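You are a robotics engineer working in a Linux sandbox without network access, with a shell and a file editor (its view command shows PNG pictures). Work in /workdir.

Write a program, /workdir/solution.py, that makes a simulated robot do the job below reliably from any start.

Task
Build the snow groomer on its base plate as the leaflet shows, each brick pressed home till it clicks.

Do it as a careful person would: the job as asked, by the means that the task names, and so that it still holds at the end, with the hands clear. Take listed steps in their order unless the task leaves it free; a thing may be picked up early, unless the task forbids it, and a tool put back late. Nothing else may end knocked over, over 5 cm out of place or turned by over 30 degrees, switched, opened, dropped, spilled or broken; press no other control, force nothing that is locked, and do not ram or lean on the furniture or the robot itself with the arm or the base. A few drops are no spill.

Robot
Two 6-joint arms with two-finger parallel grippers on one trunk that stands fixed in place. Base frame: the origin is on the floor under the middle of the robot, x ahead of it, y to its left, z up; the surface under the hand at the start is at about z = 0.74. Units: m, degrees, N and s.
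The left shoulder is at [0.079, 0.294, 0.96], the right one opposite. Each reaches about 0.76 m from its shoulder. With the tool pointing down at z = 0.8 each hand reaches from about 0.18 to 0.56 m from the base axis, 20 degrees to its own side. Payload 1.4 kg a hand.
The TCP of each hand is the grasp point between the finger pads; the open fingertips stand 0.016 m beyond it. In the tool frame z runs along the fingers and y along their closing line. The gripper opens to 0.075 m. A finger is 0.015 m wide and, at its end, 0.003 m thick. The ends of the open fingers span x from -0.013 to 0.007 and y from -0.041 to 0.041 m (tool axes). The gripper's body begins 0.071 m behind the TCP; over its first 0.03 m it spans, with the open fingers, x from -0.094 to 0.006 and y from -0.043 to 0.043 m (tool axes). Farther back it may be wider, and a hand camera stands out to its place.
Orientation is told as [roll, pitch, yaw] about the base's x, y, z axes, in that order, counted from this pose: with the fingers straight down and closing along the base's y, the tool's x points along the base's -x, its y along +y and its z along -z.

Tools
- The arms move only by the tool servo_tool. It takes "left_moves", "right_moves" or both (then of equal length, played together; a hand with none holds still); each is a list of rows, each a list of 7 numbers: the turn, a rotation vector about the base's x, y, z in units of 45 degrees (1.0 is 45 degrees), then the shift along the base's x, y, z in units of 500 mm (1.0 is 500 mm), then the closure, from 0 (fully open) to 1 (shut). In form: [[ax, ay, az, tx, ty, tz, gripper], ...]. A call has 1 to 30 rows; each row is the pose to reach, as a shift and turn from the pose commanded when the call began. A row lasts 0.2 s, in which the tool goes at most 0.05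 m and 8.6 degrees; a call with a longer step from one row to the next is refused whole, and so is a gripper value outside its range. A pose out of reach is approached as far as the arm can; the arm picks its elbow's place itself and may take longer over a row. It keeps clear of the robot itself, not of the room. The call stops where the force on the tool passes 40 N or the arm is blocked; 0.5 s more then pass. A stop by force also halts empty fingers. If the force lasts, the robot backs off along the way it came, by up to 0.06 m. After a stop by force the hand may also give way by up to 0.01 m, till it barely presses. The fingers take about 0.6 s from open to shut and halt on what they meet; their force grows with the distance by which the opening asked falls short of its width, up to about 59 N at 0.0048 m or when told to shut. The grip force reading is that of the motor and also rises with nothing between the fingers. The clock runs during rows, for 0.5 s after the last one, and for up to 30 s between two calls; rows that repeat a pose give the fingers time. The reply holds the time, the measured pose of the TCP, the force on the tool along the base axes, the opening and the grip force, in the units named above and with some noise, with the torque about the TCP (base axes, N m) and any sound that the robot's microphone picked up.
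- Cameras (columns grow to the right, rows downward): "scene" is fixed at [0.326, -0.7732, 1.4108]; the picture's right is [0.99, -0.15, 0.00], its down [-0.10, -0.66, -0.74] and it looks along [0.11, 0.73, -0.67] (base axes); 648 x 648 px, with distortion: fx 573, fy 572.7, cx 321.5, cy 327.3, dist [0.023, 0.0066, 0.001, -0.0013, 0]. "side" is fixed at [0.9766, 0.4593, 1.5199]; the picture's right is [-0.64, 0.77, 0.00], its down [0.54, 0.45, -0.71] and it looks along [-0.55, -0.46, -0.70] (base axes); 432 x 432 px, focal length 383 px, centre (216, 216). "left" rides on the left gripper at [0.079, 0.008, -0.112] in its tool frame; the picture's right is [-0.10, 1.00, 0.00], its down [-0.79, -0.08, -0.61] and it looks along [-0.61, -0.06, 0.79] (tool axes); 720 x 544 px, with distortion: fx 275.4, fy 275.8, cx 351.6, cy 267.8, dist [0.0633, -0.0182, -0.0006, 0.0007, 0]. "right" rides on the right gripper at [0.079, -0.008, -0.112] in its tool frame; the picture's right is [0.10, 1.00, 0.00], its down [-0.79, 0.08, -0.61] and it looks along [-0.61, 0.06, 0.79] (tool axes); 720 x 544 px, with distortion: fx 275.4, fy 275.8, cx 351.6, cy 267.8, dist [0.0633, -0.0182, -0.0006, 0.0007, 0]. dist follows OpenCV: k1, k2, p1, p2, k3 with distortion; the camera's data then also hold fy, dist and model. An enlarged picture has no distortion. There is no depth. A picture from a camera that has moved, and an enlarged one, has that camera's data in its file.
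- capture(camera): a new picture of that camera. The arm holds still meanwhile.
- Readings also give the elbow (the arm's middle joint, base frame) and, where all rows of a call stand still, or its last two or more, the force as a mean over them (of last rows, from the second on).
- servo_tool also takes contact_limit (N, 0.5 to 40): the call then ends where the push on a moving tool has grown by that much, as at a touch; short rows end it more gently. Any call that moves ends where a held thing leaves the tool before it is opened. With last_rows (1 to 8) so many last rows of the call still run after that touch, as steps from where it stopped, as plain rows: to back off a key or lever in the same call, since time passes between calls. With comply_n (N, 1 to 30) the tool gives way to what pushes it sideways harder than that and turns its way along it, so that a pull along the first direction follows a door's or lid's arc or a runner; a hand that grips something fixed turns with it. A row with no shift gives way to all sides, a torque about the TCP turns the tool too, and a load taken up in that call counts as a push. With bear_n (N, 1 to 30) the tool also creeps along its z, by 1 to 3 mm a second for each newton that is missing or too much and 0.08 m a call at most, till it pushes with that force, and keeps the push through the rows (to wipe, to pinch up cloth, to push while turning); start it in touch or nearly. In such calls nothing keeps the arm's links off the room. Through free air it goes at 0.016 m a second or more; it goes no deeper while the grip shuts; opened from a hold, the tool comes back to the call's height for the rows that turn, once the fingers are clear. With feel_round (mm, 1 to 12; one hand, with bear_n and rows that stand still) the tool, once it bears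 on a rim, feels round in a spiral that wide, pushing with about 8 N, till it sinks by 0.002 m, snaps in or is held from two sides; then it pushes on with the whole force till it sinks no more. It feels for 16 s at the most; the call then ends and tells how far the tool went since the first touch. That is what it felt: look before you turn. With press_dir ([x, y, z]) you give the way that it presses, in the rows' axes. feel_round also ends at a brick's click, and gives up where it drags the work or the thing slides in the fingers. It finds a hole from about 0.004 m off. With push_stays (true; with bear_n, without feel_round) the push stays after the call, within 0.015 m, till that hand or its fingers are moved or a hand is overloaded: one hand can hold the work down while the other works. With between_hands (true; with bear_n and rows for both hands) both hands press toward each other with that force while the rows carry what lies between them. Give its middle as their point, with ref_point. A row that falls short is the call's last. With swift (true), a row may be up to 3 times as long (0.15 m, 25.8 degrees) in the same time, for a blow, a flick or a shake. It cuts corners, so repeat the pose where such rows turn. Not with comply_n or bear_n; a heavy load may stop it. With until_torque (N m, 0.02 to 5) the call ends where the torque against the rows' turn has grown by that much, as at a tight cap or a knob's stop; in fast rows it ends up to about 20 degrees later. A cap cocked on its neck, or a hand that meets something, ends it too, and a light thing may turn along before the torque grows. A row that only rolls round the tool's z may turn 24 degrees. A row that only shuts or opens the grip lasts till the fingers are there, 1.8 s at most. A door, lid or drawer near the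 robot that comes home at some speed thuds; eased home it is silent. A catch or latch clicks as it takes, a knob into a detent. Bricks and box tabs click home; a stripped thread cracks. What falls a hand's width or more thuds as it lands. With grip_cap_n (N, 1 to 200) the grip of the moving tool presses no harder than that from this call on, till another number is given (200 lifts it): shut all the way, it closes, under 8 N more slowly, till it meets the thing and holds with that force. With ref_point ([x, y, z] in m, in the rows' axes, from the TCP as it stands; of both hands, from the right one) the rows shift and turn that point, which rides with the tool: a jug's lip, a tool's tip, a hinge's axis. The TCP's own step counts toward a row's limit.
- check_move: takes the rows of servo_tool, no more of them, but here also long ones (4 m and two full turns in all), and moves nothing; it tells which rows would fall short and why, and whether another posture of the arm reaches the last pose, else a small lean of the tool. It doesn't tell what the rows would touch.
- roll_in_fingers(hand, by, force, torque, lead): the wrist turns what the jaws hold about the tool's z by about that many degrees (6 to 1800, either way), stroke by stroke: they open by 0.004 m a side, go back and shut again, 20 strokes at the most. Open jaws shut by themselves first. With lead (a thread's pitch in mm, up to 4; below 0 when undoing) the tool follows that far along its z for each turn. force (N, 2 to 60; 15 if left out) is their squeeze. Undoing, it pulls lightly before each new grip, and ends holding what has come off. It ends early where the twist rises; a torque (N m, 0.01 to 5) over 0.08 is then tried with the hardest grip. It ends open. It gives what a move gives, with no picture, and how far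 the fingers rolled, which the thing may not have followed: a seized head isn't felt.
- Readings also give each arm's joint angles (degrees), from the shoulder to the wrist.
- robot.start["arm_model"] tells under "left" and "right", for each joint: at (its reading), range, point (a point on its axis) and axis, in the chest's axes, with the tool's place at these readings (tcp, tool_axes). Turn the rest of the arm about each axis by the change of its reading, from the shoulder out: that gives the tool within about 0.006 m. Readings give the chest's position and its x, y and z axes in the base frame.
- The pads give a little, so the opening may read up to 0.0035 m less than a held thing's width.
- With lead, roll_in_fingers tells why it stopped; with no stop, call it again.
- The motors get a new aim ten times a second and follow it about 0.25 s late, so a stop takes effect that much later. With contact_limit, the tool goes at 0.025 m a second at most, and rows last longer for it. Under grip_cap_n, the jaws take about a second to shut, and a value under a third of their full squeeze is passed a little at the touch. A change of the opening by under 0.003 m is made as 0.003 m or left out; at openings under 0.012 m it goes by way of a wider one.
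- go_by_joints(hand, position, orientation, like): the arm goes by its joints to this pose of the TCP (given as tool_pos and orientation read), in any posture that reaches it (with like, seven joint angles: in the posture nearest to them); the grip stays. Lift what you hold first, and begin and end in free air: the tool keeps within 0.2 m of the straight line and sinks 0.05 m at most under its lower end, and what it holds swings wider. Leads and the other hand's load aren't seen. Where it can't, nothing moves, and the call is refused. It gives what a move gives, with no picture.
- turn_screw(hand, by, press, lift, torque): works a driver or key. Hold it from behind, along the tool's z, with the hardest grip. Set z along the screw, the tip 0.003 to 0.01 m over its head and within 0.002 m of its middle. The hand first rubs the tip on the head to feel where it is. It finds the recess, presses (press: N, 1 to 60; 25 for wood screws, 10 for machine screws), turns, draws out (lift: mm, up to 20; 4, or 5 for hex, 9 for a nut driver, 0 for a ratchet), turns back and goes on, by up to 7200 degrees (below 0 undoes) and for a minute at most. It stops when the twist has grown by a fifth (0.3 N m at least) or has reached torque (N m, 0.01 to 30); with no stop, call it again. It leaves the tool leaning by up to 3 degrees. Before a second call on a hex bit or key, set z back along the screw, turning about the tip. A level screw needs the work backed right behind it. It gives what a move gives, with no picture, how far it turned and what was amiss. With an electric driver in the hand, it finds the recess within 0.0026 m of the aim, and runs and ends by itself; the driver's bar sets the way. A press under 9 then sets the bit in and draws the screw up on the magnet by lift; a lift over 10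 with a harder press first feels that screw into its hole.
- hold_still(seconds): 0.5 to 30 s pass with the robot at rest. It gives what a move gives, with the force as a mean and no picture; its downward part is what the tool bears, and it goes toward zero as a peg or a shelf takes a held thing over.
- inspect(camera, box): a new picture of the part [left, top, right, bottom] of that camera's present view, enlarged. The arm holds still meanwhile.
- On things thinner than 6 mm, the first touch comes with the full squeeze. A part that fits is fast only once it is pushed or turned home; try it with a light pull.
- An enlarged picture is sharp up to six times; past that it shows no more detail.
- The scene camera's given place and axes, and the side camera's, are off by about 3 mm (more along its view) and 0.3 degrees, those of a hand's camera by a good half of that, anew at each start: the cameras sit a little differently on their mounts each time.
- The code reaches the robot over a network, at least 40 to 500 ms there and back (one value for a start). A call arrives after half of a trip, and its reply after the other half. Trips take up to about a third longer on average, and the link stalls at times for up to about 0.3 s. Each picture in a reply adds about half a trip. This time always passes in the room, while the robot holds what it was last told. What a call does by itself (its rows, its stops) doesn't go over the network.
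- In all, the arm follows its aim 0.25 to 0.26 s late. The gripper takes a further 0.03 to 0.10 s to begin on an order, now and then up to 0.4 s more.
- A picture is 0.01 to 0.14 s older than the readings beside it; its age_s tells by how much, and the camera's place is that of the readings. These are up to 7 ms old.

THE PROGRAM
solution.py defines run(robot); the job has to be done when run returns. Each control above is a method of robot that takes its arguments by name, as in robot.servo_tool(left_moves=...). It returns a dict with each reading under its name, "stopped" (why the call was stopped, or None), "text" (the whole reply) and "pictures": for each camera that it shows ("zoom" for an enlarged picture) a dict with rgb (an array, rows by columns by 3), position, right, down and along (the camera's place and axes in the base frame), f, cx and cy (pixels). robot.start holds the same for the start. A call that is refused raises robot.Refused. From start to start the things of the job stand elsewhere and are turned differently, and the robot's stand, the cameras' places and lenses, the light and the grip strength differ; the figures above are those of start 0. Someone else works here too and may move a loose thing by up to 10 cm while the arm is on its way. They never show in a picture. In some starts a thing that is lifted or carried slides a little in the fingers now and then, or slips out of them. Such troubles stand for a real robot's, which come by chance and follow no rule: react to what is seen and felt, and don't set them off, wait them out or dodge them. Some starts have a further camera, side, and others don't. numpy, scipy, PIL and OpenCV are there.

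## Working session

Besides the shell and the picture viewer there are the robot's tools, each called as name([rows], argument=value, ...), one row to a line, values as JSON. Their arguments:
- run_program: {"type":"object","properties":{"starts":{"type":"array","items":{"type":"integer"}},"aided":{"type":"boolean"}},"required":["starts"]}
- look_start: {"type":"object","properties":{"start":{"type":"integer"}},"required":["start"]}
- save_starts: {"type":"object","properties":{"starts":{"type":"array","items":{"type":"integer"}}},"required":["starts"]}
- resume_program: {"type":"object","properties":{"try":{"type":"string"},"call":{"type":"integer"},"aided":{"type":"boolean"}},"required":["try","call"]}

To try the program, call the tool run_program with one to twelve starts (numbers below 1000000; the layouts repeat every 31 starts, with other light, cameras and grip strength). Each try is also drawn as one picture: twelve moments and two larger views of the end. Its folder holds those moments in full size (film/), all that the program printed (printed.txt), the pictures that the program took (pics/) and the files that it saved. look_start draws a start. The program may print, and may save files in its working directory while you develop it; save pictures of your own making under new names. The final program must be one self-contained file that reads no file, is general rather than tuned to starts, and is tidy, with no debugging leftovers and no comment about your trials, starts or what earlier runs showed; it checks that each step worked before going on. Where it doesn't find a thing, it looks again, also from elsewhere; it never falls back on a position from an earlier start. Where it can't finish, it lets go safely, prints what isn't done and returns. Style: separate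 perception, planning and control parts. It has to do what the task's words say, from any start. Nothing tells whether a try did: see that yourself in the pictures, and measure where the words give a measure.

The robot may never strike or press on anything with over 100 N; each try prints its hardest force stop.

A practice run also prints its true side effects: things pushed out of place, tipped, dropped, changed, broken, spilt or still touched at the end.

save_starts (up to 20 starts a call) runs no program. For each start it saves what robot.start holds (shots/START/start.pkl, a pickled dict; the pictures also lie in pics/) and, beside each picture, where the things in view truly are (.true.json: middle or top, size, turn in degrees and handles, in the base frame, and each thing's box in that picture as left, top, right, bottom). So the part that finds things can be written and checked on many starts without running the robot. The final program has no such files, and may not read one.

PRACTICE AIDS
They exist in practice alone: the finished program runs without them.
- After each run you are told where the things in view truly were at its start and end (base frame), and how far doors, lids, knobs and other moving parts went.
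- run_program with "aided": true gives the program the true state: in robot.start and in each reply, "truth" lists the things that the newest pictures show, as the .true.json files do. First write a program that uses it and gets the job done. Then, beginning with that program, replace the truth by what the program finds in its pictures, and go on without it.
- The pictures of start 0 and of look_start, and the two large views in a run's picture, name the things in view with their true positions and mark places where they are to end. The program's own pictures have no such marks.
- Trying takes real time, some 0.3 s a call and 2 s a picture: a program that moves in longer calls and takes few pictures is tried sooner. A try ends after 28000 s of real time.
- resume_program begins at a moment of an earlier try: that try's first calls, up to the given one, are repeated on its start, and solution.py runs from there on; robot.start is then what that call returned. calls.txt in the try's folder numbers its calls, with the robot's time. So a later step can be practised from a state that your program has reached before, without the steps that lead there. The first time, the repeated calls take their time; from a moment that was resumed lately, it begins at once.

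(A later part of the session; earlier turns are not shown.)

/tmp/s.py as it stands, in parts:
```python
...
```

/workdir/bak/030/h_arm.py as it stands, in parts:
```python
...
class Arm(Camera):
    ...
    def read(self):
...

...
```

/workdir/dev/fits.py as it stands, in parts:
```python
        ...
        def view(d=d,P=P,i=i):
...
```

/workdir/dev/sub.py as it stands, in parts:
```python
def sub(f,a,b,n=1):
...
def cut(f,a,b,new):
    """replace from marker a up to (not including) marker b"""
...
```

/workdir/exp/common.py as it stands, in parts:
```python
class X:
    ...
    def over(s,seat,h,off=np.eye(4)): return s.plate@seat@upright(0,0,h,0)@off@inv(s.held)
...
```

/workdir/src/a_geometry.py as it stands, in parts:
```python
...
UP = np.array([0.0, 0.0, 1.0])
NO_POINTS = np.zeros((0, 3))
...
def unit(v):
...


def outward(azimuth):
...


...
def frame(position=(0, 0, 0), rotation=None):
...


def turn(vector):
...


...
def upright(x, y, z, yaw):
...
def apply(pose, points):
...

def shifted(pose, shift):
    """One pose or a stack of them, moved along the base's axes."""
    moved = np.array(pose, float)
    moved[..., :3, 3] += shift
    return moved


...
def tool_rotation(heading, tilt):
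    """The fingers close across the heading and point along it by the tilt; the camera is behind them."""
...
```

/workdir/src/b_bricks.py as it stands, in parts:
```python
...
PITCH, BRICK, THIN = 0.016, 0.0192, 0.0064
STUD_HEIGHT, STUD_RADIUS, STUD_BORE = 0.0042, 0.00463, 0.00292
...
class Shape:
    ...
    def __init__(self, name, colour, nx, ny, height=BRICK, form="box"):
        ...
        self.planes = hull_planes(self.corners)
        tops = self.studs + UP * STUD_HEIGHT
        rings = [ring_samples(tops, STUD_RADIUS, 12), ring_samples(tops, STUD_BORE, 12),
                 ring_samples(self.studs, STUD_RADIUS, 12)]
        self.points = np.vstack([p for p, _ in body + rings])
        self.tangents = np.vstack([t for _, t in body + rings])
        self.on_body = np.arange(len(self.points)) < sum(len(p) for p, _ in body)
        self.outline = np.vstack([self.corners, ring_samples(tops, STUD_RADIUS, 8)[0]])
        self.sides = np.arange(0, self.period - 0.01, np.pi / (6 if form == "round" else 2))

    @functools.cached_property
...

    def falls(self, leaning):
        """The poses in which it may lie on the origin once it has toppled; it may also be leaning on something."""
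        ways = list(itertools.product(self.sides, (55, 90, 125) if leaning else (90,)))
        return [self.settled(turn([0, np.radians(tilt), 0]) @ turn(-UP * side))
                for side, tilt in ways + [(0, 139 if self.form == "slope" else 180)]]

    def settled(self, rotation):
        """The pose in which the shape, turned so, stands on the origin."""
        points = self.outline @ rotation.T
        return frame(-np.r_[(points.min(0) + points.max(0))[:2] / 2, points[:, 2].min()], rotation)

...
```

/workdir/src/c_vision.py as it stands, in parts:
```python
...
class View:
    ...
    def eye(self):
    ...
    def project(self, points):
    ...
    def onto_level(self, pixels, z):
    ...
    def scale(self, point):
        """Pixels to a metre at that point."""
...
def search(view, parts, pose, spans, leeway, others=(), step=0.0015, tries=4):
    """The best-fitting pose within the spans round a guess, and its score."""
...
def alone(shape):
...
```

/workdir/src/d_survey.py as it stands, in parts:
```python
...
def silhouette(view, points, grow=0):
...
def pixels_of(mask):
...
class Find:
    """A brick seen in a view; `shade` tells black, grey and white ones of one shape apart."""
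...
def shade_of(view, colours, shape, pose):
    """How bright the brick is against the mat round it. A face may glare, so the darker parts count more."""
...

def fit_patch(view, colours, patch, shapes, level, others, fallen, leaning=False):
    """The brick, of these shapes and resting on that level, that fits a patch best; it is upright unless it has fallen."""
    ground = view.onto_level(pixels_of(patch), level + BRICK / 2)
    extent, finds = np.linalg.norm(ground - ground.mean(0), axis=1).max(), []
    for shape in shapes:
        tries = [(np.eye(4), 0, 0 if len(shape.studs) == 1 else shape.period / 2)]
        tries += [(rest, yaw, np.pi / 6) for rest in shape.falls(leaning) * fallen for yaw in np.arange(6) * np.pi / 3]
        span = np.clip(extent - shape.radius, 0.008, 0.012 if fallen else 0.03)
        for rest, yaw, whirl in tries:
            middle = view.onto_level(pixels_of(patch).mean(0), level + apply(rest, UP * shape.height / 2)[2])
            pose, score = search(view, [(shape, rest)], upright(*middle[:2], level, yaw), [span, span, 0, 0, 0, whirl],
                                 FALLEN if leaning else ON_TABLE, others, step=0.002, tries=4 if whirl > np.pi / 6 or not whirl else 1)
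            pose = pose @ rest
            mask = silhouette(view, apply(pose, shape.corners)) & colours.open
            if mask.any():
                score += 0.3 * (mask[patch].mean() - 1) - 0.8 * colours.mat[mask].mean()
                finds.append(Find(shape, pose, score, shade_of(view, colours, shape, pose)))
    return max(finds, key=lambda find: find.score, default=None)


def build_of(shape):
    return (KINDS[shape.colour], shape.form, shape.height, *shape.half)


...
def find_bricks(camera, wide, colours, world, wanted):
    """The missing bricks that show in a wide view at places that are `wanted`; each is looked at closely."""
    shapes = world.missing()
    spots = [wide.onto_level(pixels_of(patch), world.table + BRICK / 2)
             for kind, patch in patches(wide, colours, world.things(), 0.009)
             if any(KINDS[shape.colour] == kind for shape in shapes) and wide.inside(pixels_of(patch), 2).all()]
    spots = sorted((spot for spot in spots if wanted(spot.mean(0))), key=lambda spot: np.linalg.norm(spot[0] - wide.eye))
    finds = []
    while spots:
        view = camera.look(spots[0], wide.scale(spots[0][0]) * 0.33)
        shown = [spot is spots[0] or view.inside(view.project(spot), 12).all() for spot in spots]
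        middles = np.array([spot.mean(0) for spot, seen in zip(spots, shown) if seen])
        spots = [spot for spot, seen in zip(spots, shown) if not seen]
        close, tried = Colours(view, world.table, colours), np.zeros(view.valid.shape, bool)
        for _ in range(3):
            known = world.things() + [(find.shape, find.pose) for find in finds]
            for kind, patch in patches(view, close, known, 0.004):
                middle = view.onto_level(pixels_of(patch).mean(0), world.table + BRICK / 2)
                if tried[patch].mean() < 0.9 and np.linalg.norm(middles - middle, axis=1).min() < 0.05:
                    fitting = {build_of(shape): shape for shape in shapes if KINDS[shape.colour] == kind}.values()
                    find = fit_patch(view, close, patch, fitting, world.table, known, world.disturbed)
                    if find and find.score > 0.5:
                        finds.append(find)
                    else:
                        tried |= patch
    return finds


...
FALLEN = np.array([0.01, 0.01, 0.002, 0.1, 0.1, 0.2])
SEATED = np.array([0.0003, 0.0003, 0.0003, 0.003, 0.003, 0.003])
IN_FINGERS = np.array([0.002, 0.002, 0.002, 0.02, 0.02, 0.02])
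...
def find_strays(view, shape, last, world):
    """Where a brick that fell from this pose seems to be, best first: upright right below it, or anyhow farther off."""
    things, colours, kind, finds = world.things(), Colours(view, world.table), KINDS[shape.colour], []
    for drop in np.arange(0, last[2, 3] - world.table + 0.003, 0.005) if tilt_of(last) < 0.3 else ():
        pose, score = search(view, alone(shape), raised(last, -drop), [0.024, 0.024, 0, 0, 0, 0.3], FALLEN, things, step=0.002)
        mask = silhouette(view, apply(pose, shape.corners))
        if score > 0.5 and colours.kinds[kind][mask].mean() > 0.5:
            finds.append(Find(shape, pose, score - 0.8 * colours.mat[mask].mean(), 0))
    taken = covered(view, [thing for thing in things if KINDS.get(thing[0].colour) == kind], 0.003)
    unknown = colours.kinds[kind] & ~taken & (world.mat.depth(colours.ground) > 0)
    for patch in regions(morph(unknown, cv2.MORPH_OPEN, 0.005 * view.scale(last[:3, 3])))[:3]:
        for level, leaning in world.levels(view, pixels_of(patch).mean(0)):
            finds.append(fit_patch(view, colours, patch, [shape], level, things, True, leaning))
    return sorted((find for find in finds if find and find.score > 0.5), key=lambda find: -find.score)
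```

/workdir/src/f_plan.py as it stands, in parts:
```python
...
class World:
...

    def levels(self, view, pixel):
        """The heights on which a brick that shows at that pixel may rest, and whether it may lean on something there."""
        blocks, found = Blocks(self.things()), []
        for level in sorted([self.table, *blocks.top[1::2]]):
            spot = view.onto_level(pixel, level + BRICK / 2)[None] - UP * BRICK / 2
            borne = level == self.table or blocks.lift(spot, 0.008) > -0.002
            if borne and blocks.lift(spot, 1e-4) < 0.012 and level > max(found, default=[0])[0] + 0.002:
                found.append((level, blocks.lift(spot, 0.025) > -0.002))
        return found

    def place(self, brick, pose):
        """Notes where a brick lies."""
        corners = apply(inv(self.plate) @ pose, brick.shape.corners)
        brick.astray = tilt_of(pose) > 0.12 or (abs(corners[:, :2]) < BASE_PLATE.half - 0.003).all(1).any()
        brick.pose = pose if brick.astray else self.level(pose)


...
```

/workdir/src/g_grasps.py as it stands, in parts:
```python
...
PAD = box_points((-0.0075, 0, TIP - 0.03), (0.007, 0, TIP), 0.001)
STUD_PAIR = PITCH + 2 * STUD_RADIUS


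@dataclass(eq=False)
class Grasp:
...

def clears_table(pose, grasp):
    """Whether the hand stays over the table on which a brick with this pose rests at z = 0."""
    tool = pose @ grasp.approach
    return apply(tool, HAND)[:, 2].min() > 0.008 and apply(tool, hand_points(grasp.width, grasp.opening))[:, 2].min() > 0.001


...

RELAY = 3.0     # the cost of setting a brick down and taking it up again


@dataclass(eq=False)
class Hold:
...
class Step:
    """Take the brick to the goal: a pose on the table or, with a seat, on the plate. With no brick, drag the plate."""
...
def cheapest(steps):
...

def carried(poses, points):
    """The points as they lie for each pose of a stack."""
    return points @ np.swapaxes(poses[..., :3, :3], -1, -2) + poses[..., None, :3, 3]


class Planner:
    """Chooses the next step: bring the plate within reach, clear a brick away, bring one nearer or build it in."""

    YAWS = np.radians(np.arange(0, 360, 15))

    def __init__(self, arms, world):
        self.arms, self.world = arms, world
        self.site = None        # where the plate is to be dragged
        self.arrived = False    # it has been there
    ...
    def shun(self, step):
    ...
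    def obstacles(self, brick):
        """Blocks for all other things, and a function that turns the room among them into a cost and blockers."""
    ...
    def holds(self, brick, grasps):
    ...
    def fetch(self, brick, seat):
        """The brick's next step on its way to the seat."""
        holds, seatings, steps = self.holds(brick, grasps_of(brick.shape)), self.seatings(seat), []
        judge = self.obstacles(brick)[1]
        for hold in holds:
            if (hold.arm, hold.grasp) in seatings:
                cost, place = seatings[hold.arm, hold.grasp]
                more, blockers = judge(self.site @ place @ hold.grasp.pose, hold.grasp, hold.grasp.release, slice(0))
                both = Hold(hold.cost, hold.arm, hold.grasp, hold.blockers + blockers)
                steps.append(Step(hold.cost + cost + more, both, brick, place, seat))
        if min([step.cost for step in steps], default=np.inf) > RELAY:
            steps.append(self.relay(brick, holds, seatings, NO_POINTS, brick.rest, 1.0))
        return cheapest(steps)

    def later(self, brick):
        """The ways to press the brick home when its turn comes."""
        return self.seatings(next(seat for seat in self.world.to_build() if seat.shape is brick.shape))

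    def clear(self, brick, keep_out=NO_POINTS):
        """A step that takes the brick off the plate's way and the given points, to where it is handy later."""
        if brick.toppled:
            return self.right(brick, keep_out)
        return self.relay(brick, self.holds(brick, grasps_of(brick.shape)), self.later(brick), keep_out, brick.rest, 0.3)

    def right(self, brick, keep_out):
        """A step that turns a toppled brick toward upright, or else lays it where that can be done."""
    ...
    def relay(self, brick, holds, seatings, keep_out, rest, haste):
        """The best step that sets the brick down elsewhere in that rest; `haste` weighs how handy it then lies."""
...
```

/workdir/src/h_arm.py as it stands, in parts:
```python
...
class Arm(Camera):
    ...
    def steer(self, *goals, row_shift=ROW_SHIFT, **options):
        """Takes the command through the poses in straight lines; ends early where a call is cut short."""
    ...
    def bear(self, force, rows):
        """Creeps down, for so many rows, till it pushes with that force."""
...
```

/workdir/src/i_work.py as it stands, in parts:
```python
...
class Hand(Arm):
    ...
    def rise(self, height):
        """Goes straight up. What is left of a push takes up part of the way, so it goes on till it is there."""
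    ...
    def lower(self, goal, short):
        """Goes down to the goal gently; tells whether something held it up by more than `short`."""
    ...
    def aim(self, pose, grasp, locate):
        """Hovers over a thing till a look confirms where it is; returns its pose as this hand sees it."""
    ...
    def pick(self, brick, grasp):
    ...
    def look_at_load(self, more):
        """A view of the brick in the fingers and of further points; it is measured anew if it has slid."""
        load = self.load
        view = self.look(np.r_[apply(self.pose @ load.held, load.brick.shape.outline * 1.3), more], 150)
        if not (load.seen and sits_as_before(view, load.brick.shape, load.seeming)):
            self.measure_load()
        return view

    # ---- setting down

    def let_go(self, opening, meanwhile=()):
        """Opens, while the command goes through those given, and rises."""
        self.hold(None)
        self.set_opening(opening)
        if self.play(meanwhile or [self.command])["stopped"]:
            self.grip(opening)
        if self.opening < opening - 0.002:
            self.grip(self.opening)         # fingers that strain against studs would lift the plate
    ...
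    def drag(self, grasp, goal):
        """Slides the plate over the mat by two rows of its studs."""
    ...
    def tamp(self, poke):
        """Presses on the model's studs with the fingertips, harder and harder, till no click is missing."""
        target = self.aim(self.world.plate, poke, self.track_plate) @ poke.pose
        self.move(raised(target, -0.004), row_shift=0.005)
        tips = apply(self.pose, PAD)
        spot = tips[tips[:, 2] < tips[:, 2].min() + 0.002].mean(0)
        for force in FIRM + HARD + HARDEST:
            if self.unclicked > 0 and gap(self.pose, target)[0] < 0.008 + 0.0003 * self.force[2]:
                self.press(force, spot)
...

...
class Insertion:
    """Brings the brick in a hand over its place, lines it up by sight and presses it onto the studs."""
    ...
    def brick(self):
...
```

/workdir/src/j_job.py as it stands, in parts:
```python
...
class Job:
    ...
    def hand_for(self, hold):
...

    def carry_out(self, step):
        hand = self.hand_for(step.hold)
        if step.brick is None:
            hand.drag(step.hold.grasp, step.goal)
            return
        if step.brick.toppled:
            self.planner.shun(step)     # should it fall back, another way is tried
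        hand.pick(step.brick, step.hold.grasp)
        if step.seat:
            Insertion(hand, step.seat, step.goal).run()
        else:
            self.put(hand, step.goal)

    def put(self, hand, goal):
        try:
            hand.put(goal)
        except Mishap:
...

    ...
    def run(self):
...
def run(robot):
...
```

```bash
cd /workdir && cat > /tmp/e.py <<'E'
exec(open('/workdir/dev/sub.py').read())
# rake
sub('src/g_grasps.py','''def clears_table(pose, grasp):''','''def rakes(shape, way):
    """Ways to set the shut fingertips on a stud of a brick that lies off in that direction, given in its frame.

    The hand reaches farthest when it is rolled on its side. A stud near the brick's edge would let it tip over."""
    studs = sorted(shape.studs + UP * STUD_HEIGHT, key=lambda stud: stud @ way)
    stud = next((stud for stud in studs if (abs(stud - PITCH * way)[:2] < shape.half).all()), studs[-1])
    for swing, tilt, roll in itertools.product((-20, -10, 0, 10, 20), (54, 57, 60, 63), (-90, -70, 70, 90)):
        rotation = tool_rotation(np.arctan2(way[1], way[0]) + np.radians(swing), np.radians(tilt)) @ turn(UP * np.radians(roll))
        pose = frame(stud - fingertip(frame(rotation=rotation)), rotation)
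        yield Grasp(pose, pose, 0, 0, 4 * RELAY + (tilt / 40) ** 2, np.inf, True)


def fingertip(tool):
    """The middle of the lowest part of the shut fingers."""
    tips = apply(tool, PAD)
    return tips[tips[:, 2] < tips[:, 2].min() + 0.002].mean(0)


def clears_table(pose, grasp):''')
sub('src/g_grasps.py','''RELAY = 3.0     # the cost of setting a brick down and taking it up again


@dataclass''','''@dataclass''')
sub('src/g_grasps.py','''STUD_PAIR = PITCH + 2 * STUD_RADIUS
''','''STUD_PAIR = PITCH + 2 * STUD_RADIUS
RELAY = 3.0     # the cost of setting a brick down and taking it up again
''')
sub('src/g_grasps.py','''            steps.append(self.relay(brick, holds, seatings, NO_POINTS, brick.rest, 1.0))
        return cheapest(steps)
''','''            steps.append(self.relay(brick, holds, seatings, NO_POINTS, brick.rest, 1.0))
        return cheapest(steps) if holds else self.rake(brick)

    def rake(self, brick):
        """A step that draws a brick that no grasp reaches toward the nearer arm."""
        way = unit(np.r_[min((brick.pose[:2, 3] - arm.base for arm in self.arms), key=np.linalg.norm), 0])
        grasps = [grasp for grasp in rakes(brick.shape, way @ brick.pose[:3, :3]) if clears_table(np.eye(4), grasp)]
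        judge, goal, steps = self.obstacles(brick)[1], shifted(brick.pose, -0.045 * way), []
        for hold in self.holds(brick, grasps):
            more, blockers = judge(goal @ hold.grasp.pose, hold.grasp, 0)
            if np.isfinite(more):
                steps.append(Step(hold.cost + more, replace(hold, blockers=hold.blockers + blockers), brick, goal))
        return cheapest(steps)
''')
sub('src/i_work.py','''    # ---- setting down
''','''    def rake(self, brick, grasp, goal):
        """Draws a brick over the mat with a light push of the fingertips on a stud; it is then to be looked for."""
        shift = (goal - brick.pose)[:3, 3]
        pose = self.aim(brick.pose, grasp, functools.partial(self.locate_brick, brick))
        self.world.loose.remove(brick)
        self.world.dropped.append(replace(brick, pose=goal))
        self.lower(pose @ grasp.pose, 0)
        self.bear(3, 7)
        self.steer(shifted(self.aimed, shift), row_shift=0.004, bear_n=3, press_dir=(-UP).tolist())
        self.rise(0.035)

    # ---- setting down
''')
sub('src/i_work.py','''        tips = apply(self.pose, PAD)
        spot = tips[tips[:, 2] < tips[:, 2].min() + 0.002].mean(0)
''','''        spot = fingertip(self.pose)
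''')
cut('src/j_job.py','    def carry_out(','    def put(','''    def carry_out(self, step):
        hand, grasp = self.hand_for(step.hold), step.hold.grasp
        if step.brick is None:
            hand.drag(grasp, step.goal)
        elif not grasp.width:
            hand.rake(step.brick, grasp, step.goal)
        elif step.seat:
            hand.pick(step.brick, grasp)
            Insertion(hand, step.seat, step.goal).run()
        else:
            if step.brick.toppled:
                self.planner.shun(step)     # should it fall back, another way is tried
            hand.pick(step.brick, grasp)
            self.put(hand, step.goal)

''')
# any-orientation search
sub('src/b_bricks.py','''        self.sides = np.arange(0, self.period - 0.01, np.pi / (6 if form == "round" else 2))
''','''        sides = [(side, 90) for side in np.arange(0, self.period - 0.01, np.pi / (6 if form == "round" else 2))]
        self.falls = [self.settled(turn([0, np.radians(tilt), 0]) @ turn(-UP * side))      # the ways it lies if toppled
                      for side, tilt in sides + [(0, 139 if form == "slope" else 180)]]
''')
cut('src/b_bricks.py','    def falls(self, leaning):','    def settled(','')
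cut('src/f_plan.py','    def levels(','    def place(','')
cut('src/d_survey.py','def fit_patch(','def build_of(','''def weigh(view, colours, patch, shape, pose, score):
    """The find that a fitted pose amounts to; it has to cover the patch and no bare mat."""
    mask = silhouette(view, apply(pose, shape.corners)) & colours.open
    score += 0.3 * (mask[patch].mean() - 1) - 0.8 * colours.mat[mask].mean() if mask.any() else -1
    return Find(shape, pose, score, shade_of(view, colours, shape, pose))


def fits_on_table(view, colours, patch, shape, table, others, fallen):
    """Finds for a patch of a brick that stands on the table or, if it may have fallen, lies there on any side."""
    ground = view.onto_level(pixels_of(patch), table + BRICK / 2)
    span = np.clip(np.linalg.norm(ground - ground.mean(0), axis=1).max() - shape.radius, 0.008, 0.03)
    tries = [(np.eye(4), 0, span, 0 if len(shape.studs) == 1 else shape.period / 2, 4)]
    tries += [(rest, yaw, 0.008, np.pi / 6, 1) for rest in shape.falls * fallen for yaw in np.arange(6) * np.pi / 3]
    for rest, yaw, span, whirl, count in tries:
        middle = view.onto_level(pixels_of(patch).mean(0), table + apply(rest, UP * shape.height / 2)[2])
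        pose, score = search(view, [(shape, rest)], upright(*middle[:2], table, yaw), [span, span, 0, 0, 0, whirl],
                             ON_TABLE, others, step=0.002, tries=count)
        yield weigh(view, colours, patch, shape, pose @ rest, score)


def like_silhouette(view, patch, shape, table):
    """Poses, of any attitude and a little over the table, in which the shape has the outline of a patch; best first."""
    ways = outward(np.arange(24) * np.pi / 12)[:, :2]
    extent = (pixels_of(patch) @ ways.T).max(0)
    middle, poses = shape.corners.mean(0), np.tile(np.eye(4), (12000, 1, 1))
    poses[:, :3, :3] = Rotation.random(len(poses), 0).as_matrix()
    hull = shape.outline[ConvexHull(shape.outline).vertices]
    points = carried(poses, hull[::1 + len(hull) // 32] - middle)
    pixel, height = np.tile(pixels_of(patch).mean(0), (len(poses), 1)), np.full((len(poses), 1), table + 0.025)
    for _ in range(3):
        centre = view.onto_level(pixel, height)
        drawn = ((view.project(points + centre[:, None]) - pixel[:, None]) @ ways.T).max(1)
        misfit = extent - pixel @ ways.T - drawn
        pixel = pixel + misfit @ ways / 12
        nearer = misfit.mean(1, keepdims=True) / drawn.mean(1, keepdims=True)
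        height = np.clip(height + nearer * (view.eye[2] - height), table - points[..., 2:].min(1), table + 0.08)
    poses[:, :3, 3] = centre - poses[:, :3, :3] @ middle
    return poses[np.argsort(np.log1p((misfit / (0.002 * view.scale(centre[0]))) ** 2).sum(1))]


def fits_anyhow(view, colours, patch, shape, table, others):
    """Finds for a patch of a brick that may be lying or leaning in any way."""
    poses = like_silhouette(view, patch, shape, table)
    for _ in range(30):
        pose, score = search(view, alone(shape), poses[0], [0.002] * 3 + [0] * 3, ANYHOW, others, step=0.002, tries=1)
        yield weigh(view, colours, patch, shape, pose, score)
        twins = poses[0] @ shape.turns
        poses = poses[np.einsum("nij,mij->nm", poses[:, :3, :3], twins[:, :3, :3]).max(1) < 1 + 2 * np.cos(0.3)]


''')
sub('src/d_survey.py','''                    find = fit_patch(view, close, patch, fitting, world.table, known, world.disturbed)
''','''                    fits = [fits_on_table(view, close, patch, shape, world.table, known, world.disturbed) for shape in fitting]
                    find = max(itertools.chain(*fits), key=lambda find: find.score, default=None)
''')
sub('src/d_survey.py','''        for level, leaning in world.levels(view, pixels_of(patch).mean(0)):
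            finds.append(fit_patch(view, colours, patch, [shape], level, things, True, leaning))
    return sorted((find for find in finds if find and find.score > 0.5), key=lambda find: -find.score)''','''        finds += fits_on_table(view, colours, patch, shape, world.table, things, True)
        finds += fits_anyhow(view, colours, patch, shape, world.table, things)
    return sorted((find for find in finds if find.score > 0.5), key=lambda find: -find.score)''')
sub('src/d_survey.py','''SEATED = ''','''ANYHOW = np.array([0.005, 0.005, 0.005, 0.2, 0.2, 0.2])
SEATED = ''')
cut('src/g_grasps.py','def carried(','class Planner','')
sub('src/a_geometry.py','''def shifted(''','''def carried(poses, points):
    """The points as they lie for each pose of a stack."""
    return points @ np.swapaxes(poses[..., :3, :3], -1, -2) + poses[..., None, :3, 3]


def shifted(''')
E
python3 /tmp/e.py && python3 /tmp/s.py 035_start3 035_start5 035_start19 031_start142 033_start149 025_start107 | cut -c1-250
```

```text
035_start3 243 black 2x4 brick 12.7s [('0.80', [407.0, -84.0, 758.0], 14, np.True_), ('0.80', [407.0, -84.0, 758.0], 14, np.True_), ('0.65', [392.0, -95.0, 780.0], 54, np.True_)]
035_start3 442 red 2x6 brick 11.7s [('0.83', [489.0, -186.0, 762.0], 30, np.False_), ('0.82', [489.0, -186.0, 762.0], 30, np.False_), ('0.56', [491.0, -195.0, 779.0], 150, np.False_)]
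035_start5 374 yellow 1x2 brick 3.7s [('0.74', [350.0, -48.0, 741.0], 0, np.True_), ('0.74', [350.0, -48.0, 741.0], 0, np.True_), ('0.73', [350.0, -48.0, 741.0], 0, np.True_)]
035_start5 436 yellow 1x2 brick 3.7s [('0.51', [484.0, -136.0, 748.0], 90, np.False_)]
035_start19 195 black 2x2 slope 12.2s [('0.74', [448.0, -350.0, 746.0], 21, np.True_)]
035_start19 196 black 2x2 slope 11.1s [('0.72', [447.0, -350.0, 746.0], 21, np.True_), ('0.61', [358.0, -314.0, 824.0], 100, np.False_), ('0.60', [358.0, -315.0, 825.0], 100, np.False_)]
031_start142 982 grey round brick 4.9s [('0.72', [390.0, 9.0, 760.0], 116, np.True_), ('0.70', [391.0, 12.0, 755.0], 114, np.True_), ('0.69', [391.0, 12.0, 754.0], 114, np.True_)]
033_start149 292 yellow 1x2 brick 3.6s [('0.60', [389.0, -194.0, 757.0], 90, np.True_), ('0.59', [389.0, -194.0, 757.0], 90, np.True_), ('0.59', [389.0, -194.0, 757.0], 90, np.True_)]
025_start107 513 yellow 1x2 brick 8.9s [('0.78', [378.0, -245.0, 750.0], 91, np.True_), ('0.77', [378.0, -245.0, 750.0], 91, np.True_), ('0.77', [378.0, -246.0, 749.0], 90, np.True_)]
```

View /tmp/m.png

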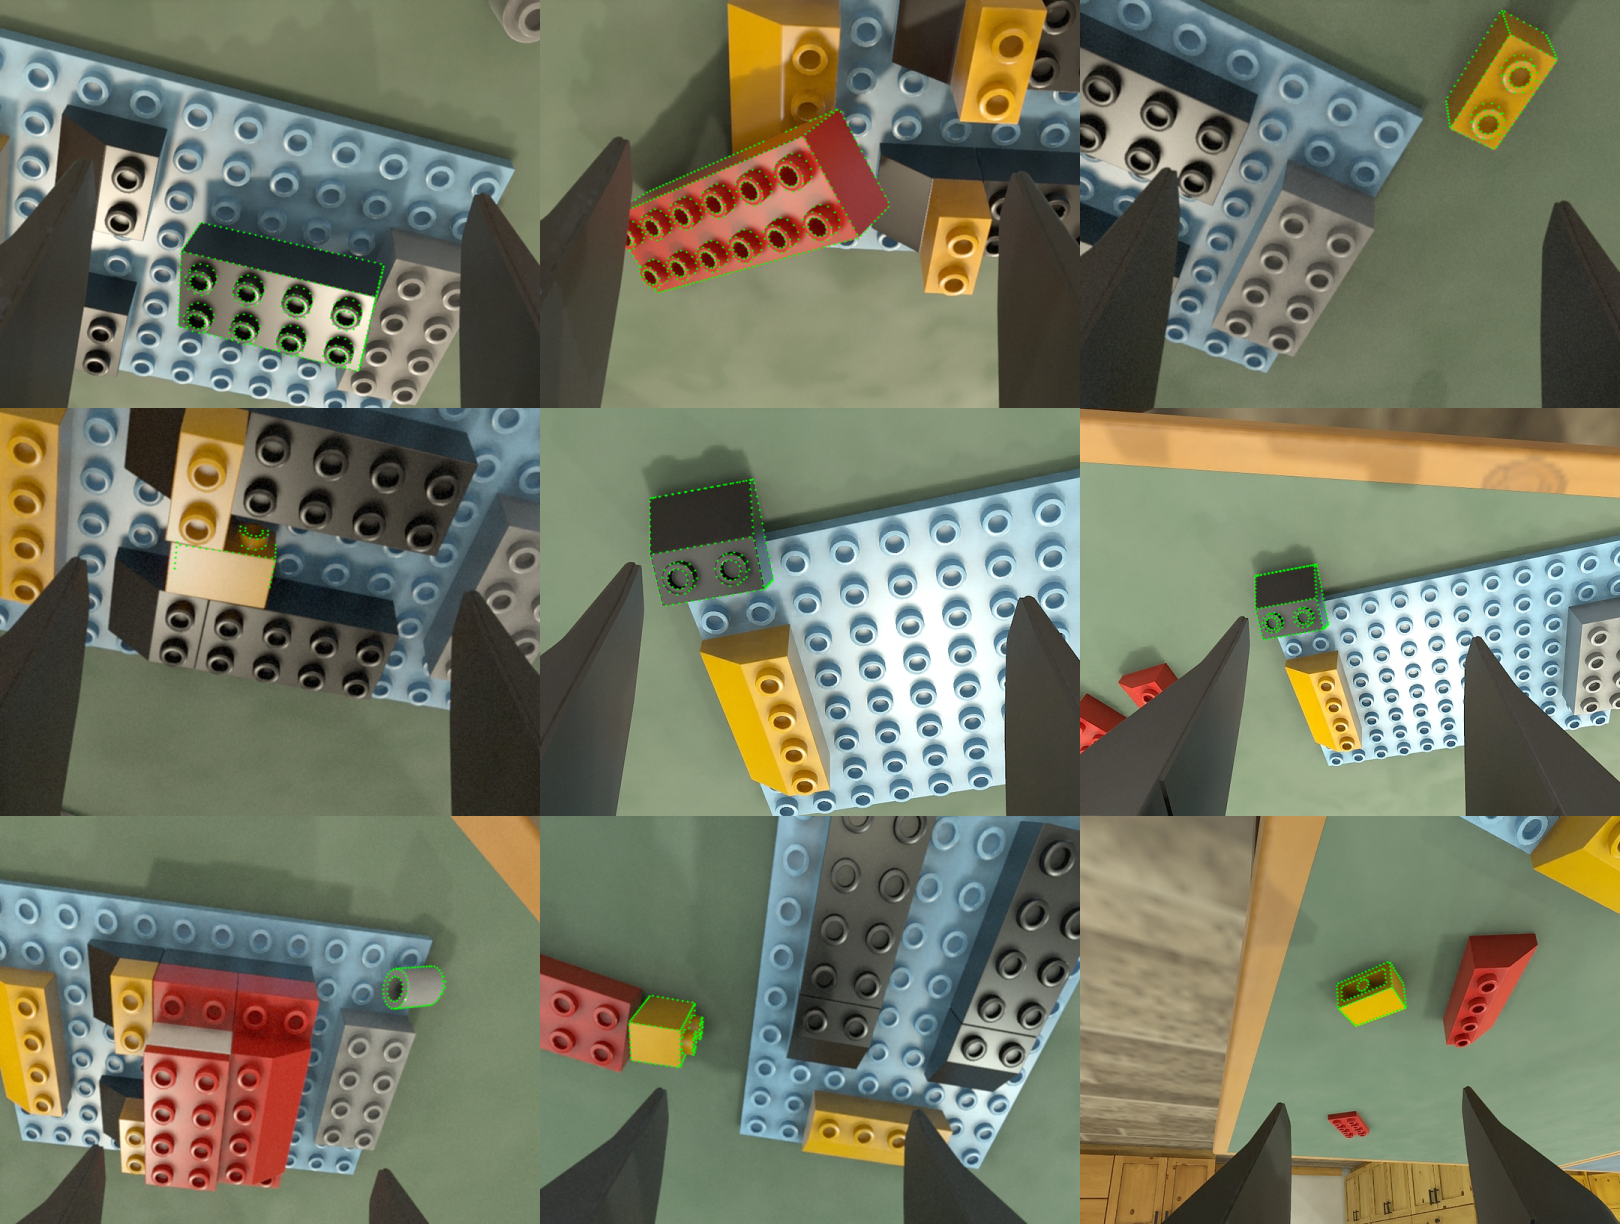

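```bash
cd /workdir; wc -l src/*.py; cat dev/build.sh
```

```text
   184 src/a_geometry.py
   169 src/b_bricks.py
   260 src/c_vision.py
   369 src/d_survey.py
   138 src/e_calib.py
   208 src/f_plan.py
   549 src/g_grasps.py
   208 src/h_arm.py
   557 src/i_work.py
   258 src/j_job.py
  2900 total
# Notes
## Leaflet (same 15 bricks in all 31 layouts). Plate 12 (u) x 8 (v), pitch 16 mm, brick 19.2 high, plates 6.4, studs ~4.2
step2: grey 2x4 u0-1 v2-5 L0; yellow slope 2x4 u10-11 v2-5 L0 (studs u=10, slopes to +u)
step3: black slope 2x2 u7-8 v1-2 and v5-6 L0 (studs u=7)
step4: black 2x4 u3-6 v1-2 and v5-6 L0
step5: yellow 1x2 u7 v1-2, v5-6 L1; red 2x6 u5-6 v1-6 L1
step6: red 2x6 u3-4 v1-6 L1
step7: white 2x4 u5-6 v2-5 L2
step8: red plate 2x4 u5-6 v2-5 L3; red slope 2x4 u3-4 v2-5 L2 (studs u=4, slopes to -u)
step9: grey round 1x1 u4 v2 L3; orange round 2x2 u5-6 v3-4 L3+1/3
shots/N/ hold start.pkl + truth for layouts 0..30
#!/bin/bash
# usage: build.sh [extra files...]   (src + extras -> solution.py)
cd /workdir; cat src/*.py "$@" > solution.py; python3 -m py_compile solution.py
```

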